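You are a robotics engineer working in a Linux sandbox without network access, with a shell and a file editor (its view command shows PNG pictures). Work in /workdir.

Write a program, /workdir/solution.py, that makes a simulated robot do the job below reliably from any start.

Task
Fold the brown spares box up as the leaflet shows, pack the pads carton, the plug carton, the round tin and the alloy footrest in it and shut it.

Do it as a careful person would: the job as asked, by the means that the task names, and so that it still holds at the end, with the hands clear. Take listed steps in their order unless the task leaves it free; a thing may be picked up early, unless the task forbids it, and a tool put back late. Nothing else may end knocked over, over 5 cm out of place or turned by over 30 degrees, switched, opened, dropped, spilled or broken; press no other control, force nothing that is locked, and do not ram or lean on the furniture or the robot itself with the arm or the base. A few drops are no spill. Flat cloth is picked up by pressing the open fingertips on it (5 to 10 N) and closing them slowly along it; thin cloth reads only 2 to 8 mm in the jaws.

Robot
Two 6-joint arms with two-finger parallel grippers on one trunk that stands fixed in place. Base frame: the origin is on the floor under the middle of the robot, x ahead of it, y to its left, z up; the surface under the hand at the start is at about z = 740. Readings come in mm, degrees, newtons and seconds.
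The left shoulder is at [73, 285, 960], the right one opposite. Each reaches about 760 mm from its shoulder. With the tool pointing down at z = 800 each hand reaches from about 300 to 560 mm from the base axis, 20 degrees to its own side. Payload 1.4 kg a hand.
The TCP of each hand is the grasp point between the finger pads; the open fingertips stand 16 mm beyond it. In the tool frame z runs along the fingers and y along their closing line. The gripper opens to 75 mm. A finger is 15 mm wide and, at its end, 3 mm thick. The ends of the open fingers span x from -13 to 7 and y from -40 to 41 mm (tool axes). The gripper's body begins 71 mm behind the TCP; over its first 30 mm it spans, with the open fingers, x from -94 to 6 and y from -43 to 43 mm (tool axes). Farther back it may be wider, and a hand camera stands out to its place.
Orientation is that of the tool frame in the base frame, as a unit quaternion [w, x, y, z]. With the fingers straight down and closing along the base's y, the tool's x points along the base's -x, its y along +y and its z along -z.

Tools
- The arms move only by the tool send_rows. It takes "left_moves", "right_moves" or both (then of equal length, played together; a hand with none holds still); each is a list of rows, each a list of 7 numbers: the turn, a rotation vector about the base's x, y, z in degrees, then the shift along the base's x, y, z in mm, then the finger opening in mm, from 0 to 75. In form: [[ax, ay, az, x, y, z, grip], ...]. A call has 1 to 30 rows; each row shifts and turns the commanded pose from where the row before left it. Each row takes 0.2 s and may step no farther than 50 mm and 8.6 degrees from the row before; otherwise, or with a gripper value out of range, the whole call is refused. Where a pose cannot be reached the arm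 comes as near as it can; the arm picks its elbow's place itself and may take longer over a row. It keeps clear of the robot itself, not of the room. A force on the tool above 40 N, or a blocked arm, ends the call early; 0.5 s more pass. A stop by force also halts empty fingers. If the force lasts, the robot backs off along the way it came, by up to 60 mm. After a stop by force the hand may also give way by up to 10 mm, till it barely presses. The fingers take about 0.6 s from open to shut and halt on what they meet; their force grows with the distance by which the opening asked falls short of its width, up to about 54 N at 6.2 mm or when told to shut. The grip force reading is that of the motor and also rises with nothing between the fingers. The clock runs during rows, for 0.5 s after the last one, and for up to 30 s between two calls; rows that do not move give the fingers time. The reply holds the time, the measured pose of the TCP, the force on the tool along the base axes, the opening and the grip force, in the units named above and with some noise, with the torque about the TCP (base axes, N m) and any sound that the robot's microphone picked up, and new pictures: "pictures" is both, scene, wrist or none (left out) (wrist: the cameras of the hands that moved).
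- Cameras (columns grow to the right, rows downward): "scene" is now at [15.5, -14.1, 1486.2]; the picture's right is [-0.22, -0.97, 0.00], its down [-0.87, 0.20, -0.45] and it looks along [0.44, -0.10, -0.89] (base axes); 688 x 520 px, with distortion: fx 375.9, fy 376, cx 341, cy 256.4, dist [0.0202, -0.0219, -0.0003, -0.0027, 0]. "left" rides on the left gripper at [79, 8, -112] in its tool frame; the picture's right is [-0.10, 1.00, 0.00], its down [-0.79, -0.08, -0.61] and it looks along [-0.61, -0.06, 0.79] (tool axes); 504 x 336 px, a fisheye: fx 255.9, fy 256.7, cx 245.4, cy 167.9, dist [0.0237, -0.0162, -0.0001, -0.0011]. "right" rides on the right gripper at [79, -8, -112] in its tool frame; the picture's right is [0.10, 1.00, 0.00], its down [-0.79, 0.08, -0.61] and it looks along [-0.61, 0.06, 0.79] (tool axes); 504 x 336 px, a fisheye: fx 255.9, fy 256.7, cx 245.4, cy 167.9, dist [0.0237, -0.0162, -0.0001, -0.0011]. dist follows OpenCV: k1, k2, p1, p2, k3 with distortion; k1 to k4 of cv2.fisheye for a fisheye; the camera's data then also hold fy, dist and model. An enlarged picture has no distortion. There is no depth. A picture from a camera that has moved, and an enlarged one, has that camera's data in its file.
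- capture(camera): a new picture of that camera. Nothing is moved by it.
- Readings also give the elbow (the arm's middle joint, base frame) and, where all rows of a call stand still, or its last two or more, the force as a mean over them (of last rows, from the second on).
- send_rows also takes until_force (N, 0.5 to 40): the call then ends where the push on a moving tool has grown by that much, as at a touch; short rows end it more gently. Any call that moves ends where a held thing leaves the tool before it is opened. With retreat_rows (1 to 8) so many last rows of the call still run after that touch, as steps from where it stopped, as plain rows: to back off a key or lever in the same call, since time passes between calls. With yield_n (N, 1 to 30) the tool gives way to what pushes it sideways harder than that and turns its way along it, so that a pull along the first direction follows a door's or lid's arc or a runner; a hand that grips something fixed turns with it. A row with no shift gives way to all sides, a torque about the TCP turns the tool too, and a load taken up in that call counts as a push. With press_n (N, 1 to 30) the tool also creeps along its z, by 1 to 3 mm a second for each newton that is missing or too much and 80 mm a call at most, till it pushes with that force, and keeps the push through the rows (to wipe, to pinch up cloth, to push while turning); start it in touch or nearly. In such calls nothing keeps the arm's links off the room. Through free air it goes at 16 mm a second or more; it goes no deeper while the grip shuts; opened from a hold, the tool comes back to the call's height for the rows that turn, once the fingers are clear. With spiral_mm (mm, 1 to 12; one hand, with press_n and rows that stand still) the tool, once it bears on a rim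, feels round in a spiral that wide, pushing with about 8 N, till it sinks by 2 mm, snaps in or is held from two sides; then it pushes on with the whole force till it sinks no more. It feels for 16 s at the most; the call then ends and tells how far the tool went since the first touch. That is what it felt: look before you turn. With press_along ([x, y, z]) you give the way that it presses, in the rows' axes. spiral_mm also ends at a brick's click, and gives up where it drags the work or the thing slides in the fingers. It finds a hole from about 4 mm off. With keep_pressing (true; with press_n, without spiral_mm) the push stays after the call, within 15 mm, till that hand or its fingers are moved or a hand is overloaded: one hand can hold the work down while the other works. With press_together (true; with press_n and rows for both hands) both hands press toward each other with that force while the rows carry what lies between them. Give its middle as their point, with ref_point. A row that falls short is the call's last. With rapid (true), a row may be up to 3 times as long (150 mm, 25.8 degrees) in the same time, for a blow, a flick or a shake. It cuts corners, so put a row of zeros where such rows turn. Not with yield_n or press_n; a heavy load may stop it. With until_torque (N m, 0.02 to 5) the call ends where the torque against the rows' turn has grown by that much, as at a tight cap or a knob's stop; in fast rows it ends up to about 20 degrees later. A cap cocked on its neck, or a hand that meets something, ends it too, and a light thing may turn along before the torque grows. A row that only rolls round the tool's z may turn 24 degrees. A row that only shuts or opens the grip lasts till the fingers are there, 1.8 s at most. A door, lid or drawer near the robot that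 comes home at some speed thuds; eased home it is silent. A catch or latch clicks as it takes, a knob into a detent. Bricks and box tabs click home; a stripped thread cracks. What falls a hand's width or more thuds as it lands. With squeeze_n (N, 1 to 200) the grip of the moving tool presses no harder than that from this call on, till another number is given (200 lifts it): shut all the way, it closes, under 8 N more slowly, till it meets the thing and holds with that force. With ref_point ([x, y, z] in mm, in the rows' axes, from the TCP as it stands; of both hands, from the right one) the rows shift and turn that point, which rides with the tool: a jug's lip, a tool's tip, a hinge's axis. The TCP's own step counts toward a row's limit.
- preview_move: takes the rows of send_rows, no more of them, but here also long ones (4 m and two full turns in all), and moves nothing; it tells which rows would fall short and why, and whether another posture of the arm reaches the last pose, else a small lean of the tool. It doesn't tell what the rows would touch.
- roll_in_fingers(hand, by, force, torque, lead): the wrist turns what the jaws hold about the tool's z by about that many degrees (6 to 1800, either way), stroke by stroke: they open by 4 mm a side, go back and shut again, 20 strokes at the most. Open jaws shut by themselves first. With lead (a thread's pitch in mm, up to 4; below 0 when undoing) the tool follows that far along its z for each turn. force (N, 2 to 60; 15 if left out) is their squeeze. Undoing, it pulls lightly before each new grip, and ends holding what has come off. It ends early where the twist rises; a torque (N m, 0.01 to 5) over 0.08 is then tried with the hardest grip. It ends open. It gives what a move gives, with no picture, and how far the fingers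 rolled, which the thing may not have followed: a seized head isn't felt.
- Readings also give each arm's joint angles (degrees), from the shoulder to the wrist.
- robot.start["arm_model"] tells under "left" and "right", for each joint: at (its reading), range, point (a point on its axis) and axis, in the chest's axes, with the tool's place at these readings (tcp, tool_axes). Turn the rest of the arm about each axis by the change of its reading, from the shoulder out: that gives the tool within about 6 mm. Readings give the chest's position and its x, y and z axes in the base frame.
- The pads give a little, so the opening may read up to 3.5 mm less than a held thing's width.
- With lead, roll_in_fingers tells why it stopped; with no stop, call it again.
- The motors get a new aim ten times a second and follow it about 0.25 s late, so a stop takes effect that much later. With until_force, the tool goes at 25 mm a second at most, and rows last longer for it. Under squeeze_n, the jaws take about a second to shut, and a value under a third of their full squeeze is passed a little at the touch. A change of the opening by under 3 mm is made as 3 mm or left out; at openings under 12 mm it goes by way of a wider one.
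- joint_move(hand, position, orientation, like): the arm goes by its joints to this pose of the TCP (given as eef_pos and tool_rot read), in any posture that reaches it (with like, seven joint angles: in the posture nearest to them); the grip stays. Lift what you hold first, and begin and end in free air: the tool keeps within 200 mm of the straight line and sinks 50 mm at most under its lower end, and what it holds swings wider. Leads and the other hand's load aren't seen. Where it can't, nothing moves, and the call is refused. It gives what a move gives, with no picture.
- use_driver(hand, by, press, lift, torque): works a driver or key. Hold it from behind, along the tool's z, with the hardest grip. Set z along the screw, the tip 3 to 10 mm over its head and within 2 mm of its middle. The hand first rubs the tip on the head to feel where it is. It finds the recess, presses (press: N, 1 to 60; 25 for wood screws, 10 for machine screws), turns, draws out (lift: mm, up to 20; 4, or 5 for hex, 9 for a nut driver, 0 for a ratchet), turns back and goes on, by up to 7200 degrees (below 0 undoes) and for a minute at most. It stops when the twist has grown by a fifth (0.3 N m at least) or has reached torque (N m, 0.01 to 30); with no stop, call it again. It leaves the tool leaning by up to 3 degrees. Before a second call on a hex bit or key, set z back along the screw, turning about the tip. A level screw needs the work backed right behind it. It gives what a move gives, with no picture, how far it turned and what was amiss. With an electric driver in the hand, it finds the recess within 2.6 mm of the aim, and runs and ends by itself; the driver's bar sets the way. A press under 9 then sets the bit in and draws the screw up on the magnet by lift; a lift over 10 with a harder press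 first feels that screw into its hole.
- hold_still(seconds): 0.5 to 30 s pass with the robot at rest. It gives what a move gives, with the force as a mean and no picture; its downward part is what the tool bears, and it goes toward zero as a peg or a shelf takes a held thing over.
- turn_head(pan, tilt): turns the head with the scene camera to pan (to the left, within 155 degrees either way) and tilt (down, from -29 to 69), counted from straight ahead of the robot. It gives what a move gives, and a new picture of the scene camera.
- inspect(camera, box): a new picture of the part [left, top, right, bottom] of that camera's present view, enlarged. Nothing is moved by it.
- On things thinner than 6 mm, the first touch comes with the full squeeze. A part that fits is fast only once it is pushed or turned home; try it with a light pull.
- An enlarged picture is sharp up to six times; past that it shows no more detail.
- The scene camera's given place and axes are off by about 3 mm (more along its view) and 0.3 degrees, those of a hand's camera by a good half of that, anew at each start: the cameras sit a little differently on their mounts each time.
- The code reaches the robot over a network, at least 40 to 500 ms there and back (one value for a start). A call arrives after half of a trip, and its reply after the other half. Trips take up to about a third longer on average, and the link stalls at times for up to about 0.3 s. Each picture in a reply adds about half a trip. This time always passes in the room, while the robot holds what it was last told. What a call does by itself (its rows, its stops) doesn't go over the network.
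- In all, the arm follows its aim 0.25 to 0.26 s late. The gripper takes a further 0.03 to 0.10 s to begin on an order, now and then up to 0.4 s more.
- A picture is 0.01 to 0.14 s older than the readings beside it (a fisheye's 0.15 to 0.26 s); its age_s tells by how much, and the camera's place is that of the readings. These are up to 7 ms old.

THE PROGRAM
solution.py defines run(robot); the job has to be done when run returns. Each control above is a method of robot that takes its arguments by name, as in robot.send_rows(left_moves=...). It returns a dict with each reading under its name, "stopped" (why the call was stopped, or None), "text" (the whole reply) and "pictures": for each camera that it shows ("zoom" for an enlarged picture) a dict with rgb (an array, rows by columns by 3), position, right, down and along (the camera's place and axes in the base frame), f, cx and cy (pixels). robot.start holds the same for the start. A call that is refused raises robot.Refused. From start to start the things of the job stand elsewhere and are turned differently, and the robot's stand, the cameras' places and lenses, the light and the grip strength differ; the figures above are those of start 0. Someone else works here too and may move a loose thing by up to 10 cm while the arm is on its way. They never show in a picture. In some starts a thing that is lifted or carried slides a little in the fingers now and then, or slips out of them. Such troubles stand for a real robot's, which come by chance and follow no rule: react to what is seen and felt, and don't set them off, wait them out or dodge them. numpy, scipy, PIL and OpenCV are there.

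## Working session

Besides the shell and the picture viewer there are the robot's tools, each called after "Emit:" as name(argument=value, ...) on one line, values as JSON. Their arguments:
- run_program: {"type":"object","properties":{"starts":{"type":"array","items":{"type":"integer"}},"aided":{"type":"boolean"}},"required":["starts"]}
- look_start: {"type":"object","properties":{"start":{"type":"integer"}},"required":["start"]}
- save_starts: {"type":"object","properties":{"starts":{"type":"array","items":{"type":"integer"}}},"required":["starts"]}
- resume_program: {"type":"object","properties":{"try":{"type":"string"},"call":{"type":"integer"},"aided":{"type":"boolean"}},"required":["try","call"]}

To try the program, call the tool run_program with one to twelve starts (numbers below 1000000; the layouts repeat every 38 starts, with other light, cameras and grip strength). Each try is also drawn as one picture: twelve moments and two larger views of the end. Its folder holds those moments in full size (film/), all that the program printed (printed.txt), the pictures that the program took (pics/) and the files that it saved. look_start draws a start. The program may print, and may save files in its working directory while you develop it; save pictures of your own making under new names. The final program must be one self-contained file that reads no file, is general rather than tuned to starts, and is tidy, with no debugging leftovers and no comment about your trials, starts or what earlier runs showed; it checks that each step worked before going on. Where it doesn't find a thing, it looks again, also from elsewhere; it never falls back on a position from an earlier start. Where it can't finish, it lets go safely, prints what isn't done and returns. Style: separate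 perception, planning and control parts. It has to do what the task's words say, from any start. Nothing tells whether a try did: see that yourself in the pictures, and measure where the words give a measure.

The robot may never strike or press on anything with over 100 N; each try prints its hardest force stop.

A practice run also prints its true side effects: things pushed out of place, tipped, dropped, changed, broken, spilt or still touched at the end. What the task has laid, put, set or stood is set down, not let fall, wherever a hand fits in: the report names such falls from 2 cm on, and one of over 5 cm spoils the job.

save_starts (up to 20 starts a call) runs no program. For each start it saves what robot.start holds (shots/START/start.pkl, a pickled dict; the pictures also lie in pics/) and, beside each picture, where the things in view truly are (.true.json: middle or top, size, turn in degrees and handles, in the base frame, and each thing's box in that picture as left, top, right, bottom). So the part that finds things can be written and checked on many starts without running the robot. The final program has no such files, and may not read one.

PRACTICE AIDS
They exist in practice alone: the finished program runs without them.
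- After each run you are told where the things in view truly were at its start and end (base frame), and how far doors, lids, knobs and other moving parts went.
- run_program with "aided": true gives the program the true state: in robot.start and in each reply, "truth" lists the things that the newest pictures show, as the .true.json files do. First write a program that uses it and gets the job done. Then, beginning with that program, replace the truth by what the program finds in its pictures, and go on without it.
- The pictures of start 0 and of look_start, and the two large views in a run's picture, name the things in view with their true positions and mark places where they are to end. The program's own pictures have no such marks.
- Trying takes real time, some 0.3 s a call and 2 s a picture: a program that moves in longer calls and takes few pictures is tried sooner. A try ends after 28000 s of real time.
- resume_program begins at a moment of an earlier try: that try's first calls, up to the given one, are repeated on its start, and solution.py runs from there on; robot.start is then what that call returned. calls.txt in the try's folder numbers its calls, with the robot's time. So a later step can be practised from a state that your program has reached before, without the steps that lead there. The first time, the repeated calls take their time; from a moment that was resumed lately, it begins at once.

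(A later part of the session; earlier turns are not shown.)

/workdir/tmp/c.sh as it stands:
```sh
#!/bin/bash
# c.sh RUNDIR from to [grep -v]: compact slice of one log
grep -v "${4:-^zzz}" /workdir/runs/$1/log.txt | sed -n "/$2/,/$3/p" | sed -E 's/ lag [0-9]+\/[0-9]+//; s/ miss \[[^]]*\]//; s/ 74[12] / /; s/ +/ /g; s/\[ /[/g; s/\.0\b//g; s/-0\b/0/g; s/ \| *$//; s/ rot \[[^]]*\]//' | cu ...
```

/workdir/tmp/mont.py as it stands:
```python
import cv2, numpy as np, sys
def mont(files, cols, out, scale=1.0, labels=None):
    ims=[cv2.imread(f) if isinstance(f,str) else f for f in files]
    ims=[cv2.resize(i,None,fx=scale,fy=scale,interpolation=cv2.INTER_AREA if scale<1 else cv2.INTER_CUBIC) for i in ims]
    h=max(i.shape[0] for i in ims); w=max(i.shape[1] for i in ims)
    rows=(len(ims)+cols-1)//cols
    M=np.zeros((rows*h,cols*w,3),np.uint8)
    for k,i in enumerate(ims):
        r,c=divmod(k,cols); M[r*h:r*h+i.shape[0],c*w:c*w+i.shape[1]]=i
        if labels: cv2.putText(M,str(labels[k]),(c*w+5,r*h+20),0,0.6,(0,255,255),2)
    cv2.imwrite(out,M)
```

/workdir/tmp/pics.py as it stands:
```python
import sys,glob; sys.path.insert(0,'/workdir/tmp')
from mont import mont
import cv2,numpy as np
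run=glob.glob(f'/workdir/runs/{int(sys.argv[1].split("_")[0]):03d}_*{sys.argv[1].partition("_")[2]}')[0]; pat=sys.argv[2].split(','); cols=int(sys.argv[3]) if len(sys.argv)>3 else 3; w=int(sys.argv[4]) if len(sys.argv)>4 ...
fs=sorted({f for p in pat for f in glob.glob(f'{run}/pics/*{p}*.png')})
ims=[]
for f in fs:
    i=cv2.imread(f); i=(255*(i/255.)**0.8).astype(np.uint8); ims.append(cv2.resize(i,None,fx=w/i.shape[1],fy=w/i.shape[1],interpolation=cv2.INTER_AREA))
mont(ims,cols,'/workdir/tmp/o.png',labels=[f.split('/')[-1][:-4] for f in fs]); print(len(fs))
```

```bash
cd /workdir; for s in 1 11 9; do echo "== $s"; tmp/c.sh 055_start$s "STEP roll the front" "GAVE UP" "find\|weak\|drag\|hold" | cut -c1-185 | tail -n +$([ $s = 9 ] && echo 1 || echo 9); done; grep -A3 "^ rolled" runs/055_start1/stops.txt | cut -c1-600 | head -20; head -c 900 runs/055_start28/stops.txt
```

```text
== 1
TROUBLE the front wall has not locked
 look HEAD True #335 n 342 sup 0.95 box 378 11 -1.7 (379 9 -2) 
 look r False #340 n 113 sup 0.65 box 378 11 -1.7 (379 9 -2) 
[742.5] risen r g 0 gF 0 tip [18 -47 69] off [-2 -2 6] F [-2 -2 -3] | near_front=84 front=67 near=79 far_front=85 
[753.8] rolled r g 29.7 gF 8 tip [-28 -48 21] off [0 -3 -7] F [-1 -4 19] | near_front=90 inner=117 front=90 top=32 near=86 far_front=90 far=86 
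[759] squeezed r g 9.2 gF 7 tip [-8 -49 11] off [3 -4 -11] F [-1 -1 -2] | inner=121 top=59 near=88 far=88 
[761.5] palm 0 z 69 r g 9.2 gF 7 tip [-5 -46 14] off [0 0 0] F [-1 0 0] | (381 8 743 0 1) STOP row 6 (right hand): the held thing left the tool
[762.7] palm 6 z 69 r g 9.2 gF 7 tip [-3 -43 18] off [7 5 5] F [-6 -3 11] | (383 6 747 1 3) inner=119 top=60 
[763.9] palm 14 z 70 r g 9.2 gF 8 tip [-2 -43 19] off [7 5 6] F [-8 -4 20] | inner=115 top=64 
[765.7] palm 22 z 68 r g 8.6 gF 54 tip [-2 -42 21] off [0 0 0] F [-1 -1 4] | inner=111 top=69 STOP row 3 (right hand): the held thing left the tool
[771.3] front | (371 8 1 0) inner=71 near_front=80 top=37 front=52 near=81 far_front=83 far=84 
 look HEAD True #366 n 276 sup 0.83 box 370 9 0.7 (371 8 1) front 88(52) top 90(37) inner 90(71)
 overhang 59.5
 look HEAD True #370 n 300 sup 0.98 box 370 9 0.6 (371 8 1) front 51(52) top 37(37) inner 69(71)
TROUBLE the front wall has not locked
 look HEAD True #372 n 297 sup 0.97 box 370 9 0.6 (371 8 1) 
 look r True #377 n 117 sup 0.71 box 368 10 0.6 (371 7 1) 
[798.1] risen r g 0 gF 42 tip [14 -49 66] off [-5 -4 3] F [0 -1 -3] | inner=66 front=54 
[800.5] rolled blocked r g 35.3 gF 0 tip [-9 -48 91] off [-11 -3 22] F [0 -3 14] | near_front=90 inner=70 top=40 front=56 far=82 
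[804.7] front | top=37 near_front=80 front=52 
 look HEAD True #388 n 271 sup 0.82 box 370 9 0.7 (371 7 1) front 88(52) top 90(37) inner 90(71)
 overhang 60.1
 look HEAD True #392 n 314 sup 0.99 box 370 9 0.6 (371 7 1) front 51(52) top 38(37) inner 71(71)
TROUBLE the front wall has not locked
GAVE UP roll the front wall and lock it
== 11
TROUBLE the front wall has not locked
 look HEAD True #355 n 299 sup 0.90 box 373 12 0.6 (369 10 1) front 47(60) top 35(2) inner 83(51)
 look r False #360 n 122 sup 0.65 box 373 12 0.6 (369 10 1) top 35(2) inner 83(51)
[801.1] risen r g 0 gF 38 tip [14 -46 64] off [-4 -2 4] F [3 -2 -3] | near_front=86 front=74 near=78 far_front=86 
[817.3] rolled stopped in row 3 (ri r g 29.4 gF 8 tip [-30 -45 26] off [0 0 0] F [-1 -2 1] | near_front=90 inner=115 top=31 front=90 near=85 far_front=90 far=85 STOP row 
[821.8] front | inner=66 near_front=80 top=12 near=81 front=52 far_front=83 
 look HEAD True #381 n 290 sup 0.88 box 374 12 0.7 (369 10 1) front 89(52) top 90(12) inner 90(66)
 overhang 67.4
 look HEAD True #385 n 342 sup 0.96 box 373 12 0.5 (369 10 1) front 53(52) top 12(12) inner 68(66)
TROUBLE the front wall has not locked
 look HEAD True #387 n 345 sup 0.96 box 373 12 0.5 (369 10 1) 
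 look r True #392 n 126 sup 0.90 box 367 13 0.9 (369 9 1) 
[848.3] risen r g 0 gF 42 tip [15 -48 64] off [-4 -3 1] F [0 -2 -5] | near_front=85 front=71 near=78 far_front=86 far=83 
[854.8] rolled stopped in row 4 (ri r g 35.7 gF 1 tip [-33 -46 57] off [0 0 0] F [-1 -1 2] | near_front=122 top=16 inner=84 front=92 near=86 far_front=101 STOP row 4 (rig
[858.8] front | inner=66 near=81 near_front=80 top=12 front=52 far_front=81 
 look HEAD True #406 n 293 sup 0.88 box 374 11 0.7 (369 9 1) front 88(52) top 90(12) inner 90(66)
 overhang 66.2
 look HEAD True #410 n 344 sup 0.96 box 373 11 0.6 (369 9 1) front 53(52) top 12(12) inner 68(66)
TROUBLE the front wall has not locked
GAVE UP roll the front wall and lock it
== 9
STEP roll the front wall and lock it 682
 look r True #318 n 139 sup 0.84 box 363 9 2.2 (362 9 2) 
[696.8] risen r g 0 gF 39 tip [24 -46 65] off [1 -1 -1] F [-2 -3 -5] | inner=49 top=2 near_front=82 front=64 near=77 far_front=82 far=77 
[710.6] rolled r g 29.6 gF 8 tip [-27 -46 34] off [2 -1 5] F [3 -4 26] | near_front=91 inner=112 top=25 front=90 near=84 far_front=91 far=84 
[715.3] squeezed r g 10.4 gF 6 tip [-8 -46 22] off [3 -2 0] F [1 0 10] | inner=121 top=56 near=88 far=88 
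[717.3] palm 0 z 68 r g 10.4 gF 6 tip [-6 -48 26] off [3 -2 2] F [-12 -7 2]
[718.5] palm 6 z 69 r g 10 gF 4 tip [-5 -49 33] off [4 -3 9] F [-10 -5 10] | (364 8 3 0) top=58 
[719.7] palm 14 z 70 r g 10 gF 4 tip [-5 -50 35] off [4 -4 12] F [-6 -3 19] | top=65 inner=114 
[720.9] palm 22 z 70 r g 10 gF 4 tip [-4 -52 34] off [5 -6 11] F [-5 -1 27] | top=69 inner=110 
[722.4] palm 28 z 67 r g 10 gF 4 tip [-5 -51 39] off [0 0 0] F [1 2 3] | STOP row 3 (right hand): blocked
[728] front | (363 6 3 0) inner=70 near_front=80 top=37 front=52 near=81 far_back=73 far_front=81 far=82 
 look HEAD True #347 n 269 sup 0.81 box 363 4 3 (363 6 3) front 88(52) top 90(37) inner 90(70)
 overhang 59.5
 look HEAD True #351 n 340 sup 0.94 box 363 4 2.9 (363 6 3) front 51(52) top 37(37) inner 72(70)
TROUBLE the front wall has not locked
 look HEAD True #353 n 340 sup 0.95 box 363 4 2.9 (363 6 3) 
 look r True #358 n 129 sup 0.84 box 364 6 2.9 (363 6 3) 
[755.5] risen r g 0 gF 39 tip [15 -50 61] off [-4 -5 -1] F [1 -2 -3] | near_front=85 inner=66 front=70 far_front=85 far=81 
[757.9] rolled blocked r g 34.8 gF 0 tip [-9 -49 88] off [-10 -4 20] F [-3 -2 14] | near_front=94 inner=69 top=39 front=62 far_front=93 
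[762.1] front | top=37 near_front=80 front=52 far_front=80 
 look HEAD True #369 n 271 sup 0.82 box 363 4 3 (363 6 3) front 88(52) top 90(37) inner 90(69)
 overhang 59.6
 look HEAD True #373 n 342 sup 0.95 box 362 4 2.9 (363 6 3) front 51(52) top 37(37) inner 72(69)
TROUBLE the front wall has not locked
 look HEAD True #375 n 348 sup 0.97 box 362 4 2.9 (363 6 3) 
 look r True #380 n 152 sup 0.89 box 363 5 2.8 (363 6 3) 
[789.6] risen r g 0 gF 39 tip [13 -50 62] off [-5 -5 0] F [0 -1 -3] | inner=65 near=80 front=54 
[791.9] rolled blocked r g 35.5 gF 0 tip [-8 -48 88] off [-10 -3 19] F [-2 -2 13] | near_front=89 inner=71 top=39 far_front=88 
[796.2] front | top=37 near_front=79 front=50 far_front=79 
 look HEAD True #391 n 271 sup 0.81 box 363 3 3 (363 5 3) front 89(50) top 90(37) inner 90(70)
 overhang 62.5
 look HEAD True #395 n 348 sup 0.97 box 362 3 2.8 (363 5 3) front 49(50) top 36(37) inner 71(70)
TROUBLE the front wall has not locked
GAVE UP roll the front wall and lock it
 rolled stopped in row 3 (ri
t: 708.5
left_eef_pos: [342.1, 53.7, 760.4]
left_tool_rot: [-0.028, -0.019, 0.979, -0.2]
 shut
t: 305.5
left_eef_pos: [363.1, -23.7, 756.9]
left_tool_rot: [-0.004, -0.011, 1.0, 0.013]
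left_ft_force: [-1.2, -1.4, 21.9]
left_mean force: [0.24, -2.19, 21.18]
left_moment: [0.49, 0.0, 0.04]
left_opening: 57.4
left_finger_force: 14.9
left_joint angles: [43.2, 59.4, 0.0, 67.2, 54.8, 90.7, 44.4]
left_elbow: [240.0, 130.8, 1095.0]
right_eef_pos: [248.8, -486.5, 1006.9]
right_tool_rot: [-0.007, 0.006, 1.0, -0.023]
right_ft_force: [2.6, -0.8, -0.1]
right_mean force: [2.12, -1.0, -0.05]
right_moment: [-0.02, -0.07, -0.04]
right_opening: 75.0
right_finger_force: 0.0
right_joint angles: [-37.3, 5.0, 0.0, 93.5, 80.5, 92.7, -36.7]
right_elbow: [94.0, -325.8, 1223.0]
left joints allow a turn about the tool's z of: [170.0, -70.0]
chest position: [-0.3, 0.0, 960.1]
chest axes: [[1.0, 0.0, 0.0003], [0.0, 1.0, 0.0001], [-0.0003, -0.0001, 1.0]]
head pan, tilt: [11.9, 62.1]
 shut
t: 321.7
left_eef
```

```bash
cd /workdir; for s in 28 34; do echo "== $s"; tmp/c.sh 055_start$s "STEP raise the back" "GAVE UP" "find\|weak\|drag" | cut -c1-185 | head -22; done; python3 tmp/pics.py 55_start34 zoom 3 300; ls runs/055_start34/pics | grep png | tail -14 | tr '\n' ' '
```

```text
== 28
STEP raise the back wall 1150.7
 look l True #573 n 161 sup 0.90 box 376 -81 -7 (375 -80 -6) near_wing 108(95) far_back 79(56)
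[1162.2] hold r g 0 gF 36 tip [-21 -21 1] off [-1 -1 -1] F [0 -4 19]
[1166] lifted l g 0 gF 40 tip [406 179 869] off [-2 -3 -2] F [-1 1 -2]
[1169.2] upright l g 0 gF 42 tip [379 -28 897] off [-3 -4 -1] F [0 1 2]
[1175.5] back
 look HEAD True #585 n 275 sup 0.87 box 374 -80 -6.8 (374 -80 -7) back 0(0) near_wing 108(95) far_back 79(56)
TROUBLE the back wall does not stay up
 look HEAD True #587 n 289 sup 0.92 box 374 -80 -6.8 (374 -80 -7) near_wing 108(95) far_back 79(56)
 look l True #589 n 222 sup 0.94 box 379 -80 -7.1 (374 -80 -7) near_wing 108(95) far_back 79(56)
[1193.7] hold r g 0 gF 36 tip [-23 -17 1] off [-3 3 -2] F [-3 -3 18]
[1197.5] lifted l g 0 gF 40 tip [409 180 869] off [-2 -3 -3] F [0 1 -3]
[1200.7] upright l g 0 gF 41 tip [383 -25 897] off [-3 -3 -1] F [-2 1 3]
[1207] back
 look HEAD True #601 n 275 sup 0.87 box 374 -80 -6.8 (374 -80 -7) back 0(0) near_wing 108(95) far_back 79(56)
TROUBLE the back wall does not stay up
 look HEAD True #603 n 284 sup 0.90 box 374 -80 -6.8 (374 -80 -7) near_wing 108(95) far_back 79(56)
 look l True #605 n 212 sup 0.93 box 378 -80 -7.2 (374 -80 -7) near_wing 108(95) far_back 79(56)
[1225.4] hold r g 0 gF 37 tip [-23 -17 1] off [-3 3 -1] F [0 -4 18]
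[1229.3] lifted l g 0 gF 41 tip [407 180 869] off [-4 -2 -2] F [0 0 -3]
[1232.5] upright l g 0 gF 40 tip [383 -26 898] off [-2 -3 0] F [0 0 3]
[1238.8] back
== 34
STEP raise the back wall 952.3
 look l True #439 n 164 sup 0.94 box 379 -85 -3.2 (377 -80 -2) near_back 87(75) far_back 78(61)
[964.5] hold r g 0 gF 39 tip [-18 -22 2] off [2 -2 -1] F [0 -5 18]
[968.4] lifted l g 0 gF 38 tip [394 180 870] off [0 1 -2] F [-3 3 -3] | flap=82 lid=26 
[971.7] upright l g 0 gF 37 tip [379 -32 897] off [-3 -4 -1] F [-6 3 0]
[978.1] back | flap=60 
 look HEAD True #451 n 262 sup 0.83 box 379 -83 -2.7 (377 -80 -2) back 3(0) lid 6(26) near_back 87(75) far_back 78(62)
TROUBLE the back wall does not stay up
 look HEAD True #453 n 281 sup 0.89 box 379 -83 -2.7 (377 -80 -2) lid 8(26) near_back 87(75) far_back 78(62)
 look l True #455 n 219 sup 0.96 box 381 -84 -3.3 (377 -80 -2) near_back 87(75) far_back 78(62)
[996.7] hold r g 0 gF 40 tip [-22 -16 2] off [-2 4 -1] F [-3 -4 18]
[1000.6] lifted l g 0 gF 37 tip [396 180 870] off [0 0 -1] F [1 2 -3] | lid=33 
[1003.8] upright l g 0 gF 38 tip [382 -31 899] off [-2 -4 1] F [-5 3 1] | far_back=66 
[1010.3] back | flap=55 
 look HEAD True #467 n 208 sup 0.66 box 379 -84 -2.8 (377 -79 -2) back 14(0) lid 4(33) near_back 87(75) far_back 78(66)
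TROUBLE the back wall does not stay up
 look HEAD True #469 n 205 sup 0.65 box 379 -84 -2.8 (377 -79 -2) back 13(0) lid 5(33) near_back 87(75) far_back 78(66)
 look l True #471 n 119 sup 0.78 box 381 -80 -4.4 (377 -79 -2) back 15(0) lid 5(23) near_back 87(75) far_back 78(66)
[1029] hold r g 0 gF 40 tip [-23 -16 2] off [-3 4 -1] F [-2 -3 19]
[1033] lifted l g 0 gF 37 tip [400 182 870] off [-1 -2 -1] F [1 2 -3] | lid=40 
[1036.2] upright l g 0 gF 38 tip [386 -27 899] off [1 -5 1] F [-5 3 1] | near_back=78 far_back=79 
[1042.7] back
11
488_left.png 490_left.png 501_scene.png 502_zoom.png 503_scene.png 504_zoom.png 506_left.png 517_scene.png 518_zoom.png 519_scene.png 520_zoom.png 522_left.png 533_scene.png 534_zoom.png 
```

```bash
cd /workdir; for s in 28 34; do echo "== $s"; tmp/c.sh 055_start$s "STEP fold the lid's flap" "STEP raise" "find\|weak\|look" | cut -c1-150 | grep -v "^\[[0-9.]*\] \(shut\|drag\)" | head -60 | grep -n "STEP\|_back\|over\|pressed\|bent\|hold"; done; sed -n '/def hand_parts/,/^def arm_parts/p' lib/a_geom.py
```

```text
== 28
1:STEP fold the lid's flap up 818.4
9:[904.2] bent 25 l g 2.3 gF 54 tip [0 0 -1] off [5 0 -4] F [-2 5 16] | flap=112 
12:STEP fold the lid's far wing up 908.8
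20:[987] bent 58 l g 4.4 gF 53 tip [-6 -4 -3] off [0 -4 -5] F [5 -5 16] | (346 -86 -2 0) far_wing=140 
22:[1002.7] hold r g 0 gF 37 tip [-26 145 -1] off [-6 10 -3] F [-2 -5 24] | (339 -81 -2 0) far_back=34 
23:[1005.6] over l g 0 gF 39 tip [-34 0 21] off [-6 0 -3] F [-4 1 4] | far_wing=149 
24:[1007.8] pressed l g 0 gF 38 tip [-44 0 4] off [-13 0 -16] F [8 -2 22] | far_wing=172 
25:[1013.1] far_wing | far_wing=96 far_back=56 
27:STEP fold the lid's near wing up 1013.1
37:[1124.1] bent 42 l g 4.2 gF 52 tip [-7 -2 -2] off [-2 -2 -5] F [-7 0 15] | near_wing=126 
39:[1140.3] hold r g 0 gF 36 tip [-28 140 -1] off [-8 5 -3] F [-2 -5 23] | (375 -80 -6 0) 
40:[1143.1] over l g 0 gF 41 tip [-29 -1 24] off [-1 -1 0] F [4 -1 1] | near_wing=139 
41:[1145.4] pressed l g 0 gF 40 tip [-37 -2 5] off [-7 -2 -14] F [-10 0 23] | near_wing=172 
44:STEP raise the back wall 1150.7
== 34
1:STEP fold the lid's flap up 657.4
9:[738.4] bent 25 l g 2 gF 51 tip [-3 3 1] off [2 3 -2] F [-2 3 15] | flap=115 
12:STEP fold the lid's far wing up 743.4
20:[812.9] bent 58 l g 4.6 gF 51 tip [-8 -4 -3] off [-2 -4 -5] F [6 -5 16] | (366 -61 -1 0) far_wing=141 
22:[828.8] hold r g 0 gF 39 tip [-18 150 -1] off [2 16 -4] F [-4 -2 23] | (371 -60 758 0 11) back=11 far_back=70 
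23:[831.7] over l g 0 gF 39 tip [-31 0 20] off [-3 0 -3] F [-6 3 4] | far_wing=154 
24:[834] pressed l g 0 gF 40 tip [-39 -1 6] off [-8 -1 -14] F [11 -2 22] | far_wing=172 
25:[839.5] far_wing | (371 -62 0 0) far_wing=97 back=0 far_back=65 far=89 
27:STEP fold the lid's near wing up 839.5
35:[925] bent 50 l g 5.2 gF 52 tip [-6 -5 2] off [-1 -5 0] F [-9 1 16] | (371 -81 -4 0) near_wing=132 
37:[941.6] hold r g 0 gF 39 tip [-28 142 -1] off [-8 7 -4] F [-2 -6 23] | far_back=48 
38:[944.5] over l g 0 gF 37 tip [-28 -1 24] off [-1 -1 0] F [1 0 3] | near_wing=144 
39:[946.8] pressed l g 0 gF 38 tip [-36 -3 7] off [-5 -3 -12] F [-7 -1 22] | near_wing=172 
40:[952.3] near_wing | near_wing=95 far_back=61 
42:STEP raise the back wall 952.3
def hand_parts(opening):
    """The hand as convex point sets in the tool frame: two fingers, body, wrist, camera."""
    fingers = []
    for s in (-1, 1):
        inner = s * opening / 2
        fingers.append(corners((-3, 6), (inner, inner + 3 * s), (16,))
                       + corners((-60, 8), (inner, inner + 22 * s), (-55,))
                       + corners((-92, 8), (inner, inner + 22 * s), (-71,)))
    return [np.array(part, float) for part in fingers + [
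        corners((-94, 8), (-52, 52), (-66, -101)),
        corners((-78, -10), (-34, 34), (-101, -200)),
        corners((68, 100), (-22, 22), (-106, -138)) + corners((-12,), (-8, 8), (-112, -130))]]


def gap(a, b):
    """Distance between two convex point sets; 0 if they overlap."""
    points = (a[:, None] - b[None]).reshape(-1, 3)
    weights = nnls(np.vstack([points.T, np.full(len(points), 1e4)]), vec(0, 0, 0, 1e4), maxiter=2000)[0]
    return np.linalg.norm(weights @ points)


def clearance(these, those, enough=60.0):
    """Least distance between two lists of convex point sets, up to enough."""
    for a in these:
        for b in those:
            if np.maximum(a.min(0) - b.max(0), b.min(0) - a.max(0)).max() < enough:
                enough = min(enough, gap(a, b))
    return enough


def hidden_by(hulls, points, eye, margin):
    """Which points lie behind any of the convex point sets, as seen from the eye."""
    hidden = np.zeros(len(points), bool)
    for hull in hulls:
        planes = ConvexHull(hull).equations
        start = planes[:, :3] @ eye + planes[:, 3] - margin
        rate = (points - eye) @ planes[:, :3].T
        share = -start / np.where(np.abs(rate) < 1e-9, 1e-9, rate)
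        enter = np.where(rate < 0, share, 0).max(1)
        leave = np.where(rate >= 0, share, 1).min(1)
        hidden |= enter < np.minimum(leave, 1)
    return hidden


def arm_parts(kin, q):
```

```bash
cd /workdir; grep -h -A14 "palm 0" runs/053_*/log.txt | cut -c1-200 | sed -E 's/ rot \[[^]]*\]//; s/ +/ /g' | head -24; grep -n "heard" runs/055_start28/stops.txt | head -3; grep -h "stopped" runs/055_start9/stops.txt runs/055_start1/stops.txt | cut -c1-330 | sort | uniq | head; cat lib/i_pack.py
```

```text
[626.8] palm 0 z 65 r g 9.4 gF 4 tip [-10 -48 9] off [ 1 -1 -1] F [-11 -6 1] lag 3/1 | inner=120 top=60 
[628.4] palm 6 z 65 r g 9.4 gF 4 tip [ -8 -47 15] off [ 3 -0 4] F [-10 -3 11] lag 22/4 | (382 3 741 2 0) 
[629.9] palm 14 z 65 r g 9.4 gF 5 tip [ -8 -49 15] off [ 2 -2 4] F [-6 -2 19] lag 45/7 | inner=112 top=67 
[631.5] palm 22 z 65 r g 9.7 gF 5 tip [ -8 -50 14] off [ 3 -3 4] F [-6 -2 26] lag 67/9 | inner=100 top=80 near=89 far=89 
[634.5] palm 28 z 59 r g 9.7 gF 5 tip [ -6 -54 10] off [ 4 -7 -1] F [-5 0 31] lag 78/11 | inner=97 top=83 
[636.0] palm 33 z 61 r g 9.7 gF 6 tip [ -8 -49 18] off [0 0 0] F [-1 -1 5] lag 0/0 | inner=92 top=88 STOP row 3 (right hand): blocked 
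[638.8] palm 33 z 62 r g 8.8 gF 58 tip [ -8 -49 18] off [0 0 0] F [-0 -1 5] lag 0/0 | STOP row 10 (right hand): blocked 
[641.7] palm 33 z 61 r g 8.8 gF 58 tip [ -8 -49 18] off [0 0 0] F [-2 -1 5] lag 0/0 | STOP row 10 (right hand): blocked (hand on something outside) 
[643.7] opened r g 29.6 gF 0 tip [-21 -47 7] off [ 1 -0 -3] F [7 2 1] lag 9/2 | (382 5 741 1 0) front=90 top=86 
[645.7] front | 
sync {'top': 86, 'inner': 93, 'front': 90, 'near': 89, 'far': 89, 'near_front': 90}
CHECKPOINT front 266
433:heard: click, click
 rolled stopped in row 3 (ri
stopped in row 3 (right hand): the arm was blocked; the commanded pose is now the measured one
stopped in row 3 (right hand): the force on the tool passed its limit at 40 N (the readings are from after the stop); the commanded pose is now the measured one
stopped in row 3 (right hand): the held thing left the tool; the commanded pose is now the measured one
stopped in row 6 (right hand): the held thing left the tool; the commanded pose is now the measured one
stopped in row 9 (left hand): the force on the tool passed its limit at 40 N (the readings are from after the stop); the commanded pose is now the measured one


# ======================================================================
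# The job: finding, moving and packing the things
# ======================================================================

SEARCH_AREA = (175, 760), (-500, 150)
SEARCH_POSES = [hand(yaw, (yaw, 15), (x, y, TABLE_Z + 130))
                for x, y, yaw in ((330, -200, 90), (330, -380, 90), (330, -150, -90), (400, -300, 0), (400, -100, 0))]


class Packer(Worker):
    """Handles the four things, all with the right hand."""

    def seek(self, *names):
        """Find the things from the head or, failing that, with the wrist camera from several places."""
        self.park()
        missing = list(names)
        for pose in [None] + SEARCH_POSES:
            if pose is None:
                view = self.eyes.zoom(np.array(corners(*SEARCH_AREA, (TABLE_Z,)), float), 12)
            elif self.right.margin(pose) > 2:
                self.travel(self.right, pose, 75)
                view = self.eyes.wrist(self.right)
            for name in list(missing):
                thing = self.eyes.find(view, KINDS[name], *SEARCH_AREA, [t for n, t in self.things.items() if n not in missing])
                if thing:
                    self.things[name] = thing
                    missing.remove(name)
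            if not missing:
                return
        raise Failure("the %s is not to be seen" % missing[0])

    def still_there(self, thing):
        """Look from the hand whether the thing lies where it should; note where it does lie."""
        name = thing.kind.name
        found = self.eyes.spot(self.right, thing, self.others(name))
        if found:
            self.things[name] = found
        else:
            self.seek(name)
        return bool(found) and found.off(thing) < 18

    def rake(self, name):
        """Draw a thing that lies too far off nearer with the shut fingers."""
        arm = self.right
        pose, _ = rake_pose(arm, self.things[name], self.obstacles(arm, name))
        self.travel(arm, drawn_back(pose, HOVER), 75)
        if self.still_there(self.things[name]):
            pose, way = rake_pose(arm, self.things[name], self.obstacles(arm, name))
            end, push = frame(pos=way * 110) @ pose, 1.5 * way - 3 * Z
            self.rig.move(arm, Step(raised(pose, 28), 0, wait=0.8), pose, Step(pose, push=push), Step(end, push=push),
                          raised(end, 50), speed=60)
            tell(self.rig, " raked " + name, arm)  # dev
            self.seek(name)

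    def carry(self, thing, grasp, opening, target):
        """Take the thing from under the hand, carry it and set it down. Returns whether it stayed in the jaws."""
        arm, pose, end, width = self.right, thing.pose @ grasp, raised(target.pose @ grasp, -1), thing.kind.size[1]
        way = carry_way(arm, grasp, thing, target, self.obstacles(arm, thing.kind.name))
        if way is None or arm.margin(pose) < 0:
            return False
        stop = self.rig.move(arm, Step(drawn_back(pose, 35), opening), pose, Step(pose, wait=0.4), speed=70)
        tell(self.rig, " down", arm, thing.pose)  # dev
        stop = stop or self.rig.move(arm, Step(pose, 0, wait=0.6), Step(pose, wait=0.8), squeeze_n=18)
        tell(self.rig, " got", arm, thing.pose)  # dev
        if not stop and width - 6 < arm.opening < width + 8:
            stop = self.rig.move(arm, *way, speed=140) or self.rig.move(arm, end, Step(end, wait=0.4), speed=60)
            tell(self.rig, " set", arm, target.pose)  # dev
        held = not stop and width - 6 < arm.opening < width + 8
        self.release(arm, held or arm.opening < 10)
        return held

    def release(self, arm, down=True):
        """Open the jaws a little and draw them back; a thing that is not yet down is lowered till it rests."""
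        if not down:
            self.rig.move(arm, raised(arm.goal, TABLE_Z + 5 - arm.point(TIP)[2]), speed=50, until_force=8.0)
        pose = arm.goal
        self.rig.move(arm, Step(pose, min(75.0, arm.opening + 11)), Step(pose, wait=0.6), drawn_back(pose, HOVER), speed=90,
                      squeeze_n=200)
        self.rig.move(arm, Step(arm.goal, 75, wait=0.6))

    def transfer(self, name, targets, steepest=np.inf):
        """One try at moving a thing to one of the targets. Returns how far off it then lies; None if there is no way."""
        arm = self.right
        plan = plan_transfer(arm, self.things[name], targets, self.obstacles(arm, name), steepest)
        if plan is None:
            return None
        thing, grasp, opening, target = plan
        log("transfer", name, thing.place[:2].round(), round(thing.yaw), "grasp", rotvec(grasp[:3, :3] @ DOWN).round(), round(grasp[0, 3]), opening, "to", target.place[:2].round(), round(target.yaw))  # dev
        self.travel(arm, drawn_back(thing.pose @ grasp, HOVER), 75)
        if not self.still_there(thing):
            return np.inf
        if self.carry(self.things[name], grasp, opening, target):
            self.still_there(target)
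        else:
            self.seek(name)
        return self.things[name].off(target)

    def park_thing(self, name):
        """Set a thing down out of the way. Returns whether there was a way to take it."""
        places = parking_places(self.right, self.things[name], self.bench, self.others(name))
        return self.transfer(name, places) is not None

    def clear_bench(self):
        """Move the things that lie where the blank is to be folded; those nearest to the hand go first."""
        for _ in range(14):
            names = sorted((n for n, thing in self.things.items() if not out_of_the_way(self.right, thing, self.bench, 510)),
                           key=lambda n: np.linalg.norm(self.things[n].place - self.right.kin.base))
            if not names:
                return
            if not any(self.park_thing(name) for name in names):
                self.rake(names[-1])
        raise Failure("the bench cannot be cleared")

    def packed(self, name):
        return self.box.holds(self.things[name].hull())

    def pack(self, name):
        """Put a thing in its place in the box; one that ends a little off is set right once."""
        arm, corrected = self.right, False
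        for _ in range(7):
            if not self.packed(name):
                self.travel(arm, self.box.pose @ hand(90, (90, 10), (0, 10, 90)), 75)
                self.look(arm)
            off = self.transfer(name, packing_places(self.box, KINDS[name]), 30)
            log("pack", name, "off", off and round(off, 1), apply(inverse(self.box.pose), self.things[name].place).round())  # dev
            if self.packed(name):
                if off is None or off < 7 or corrected:
                    return
                corrected = True
            elif off is None and not self.park_thing(name):
                self.rake(name)
        raise Failure("the %s is not in the box" % name)
```

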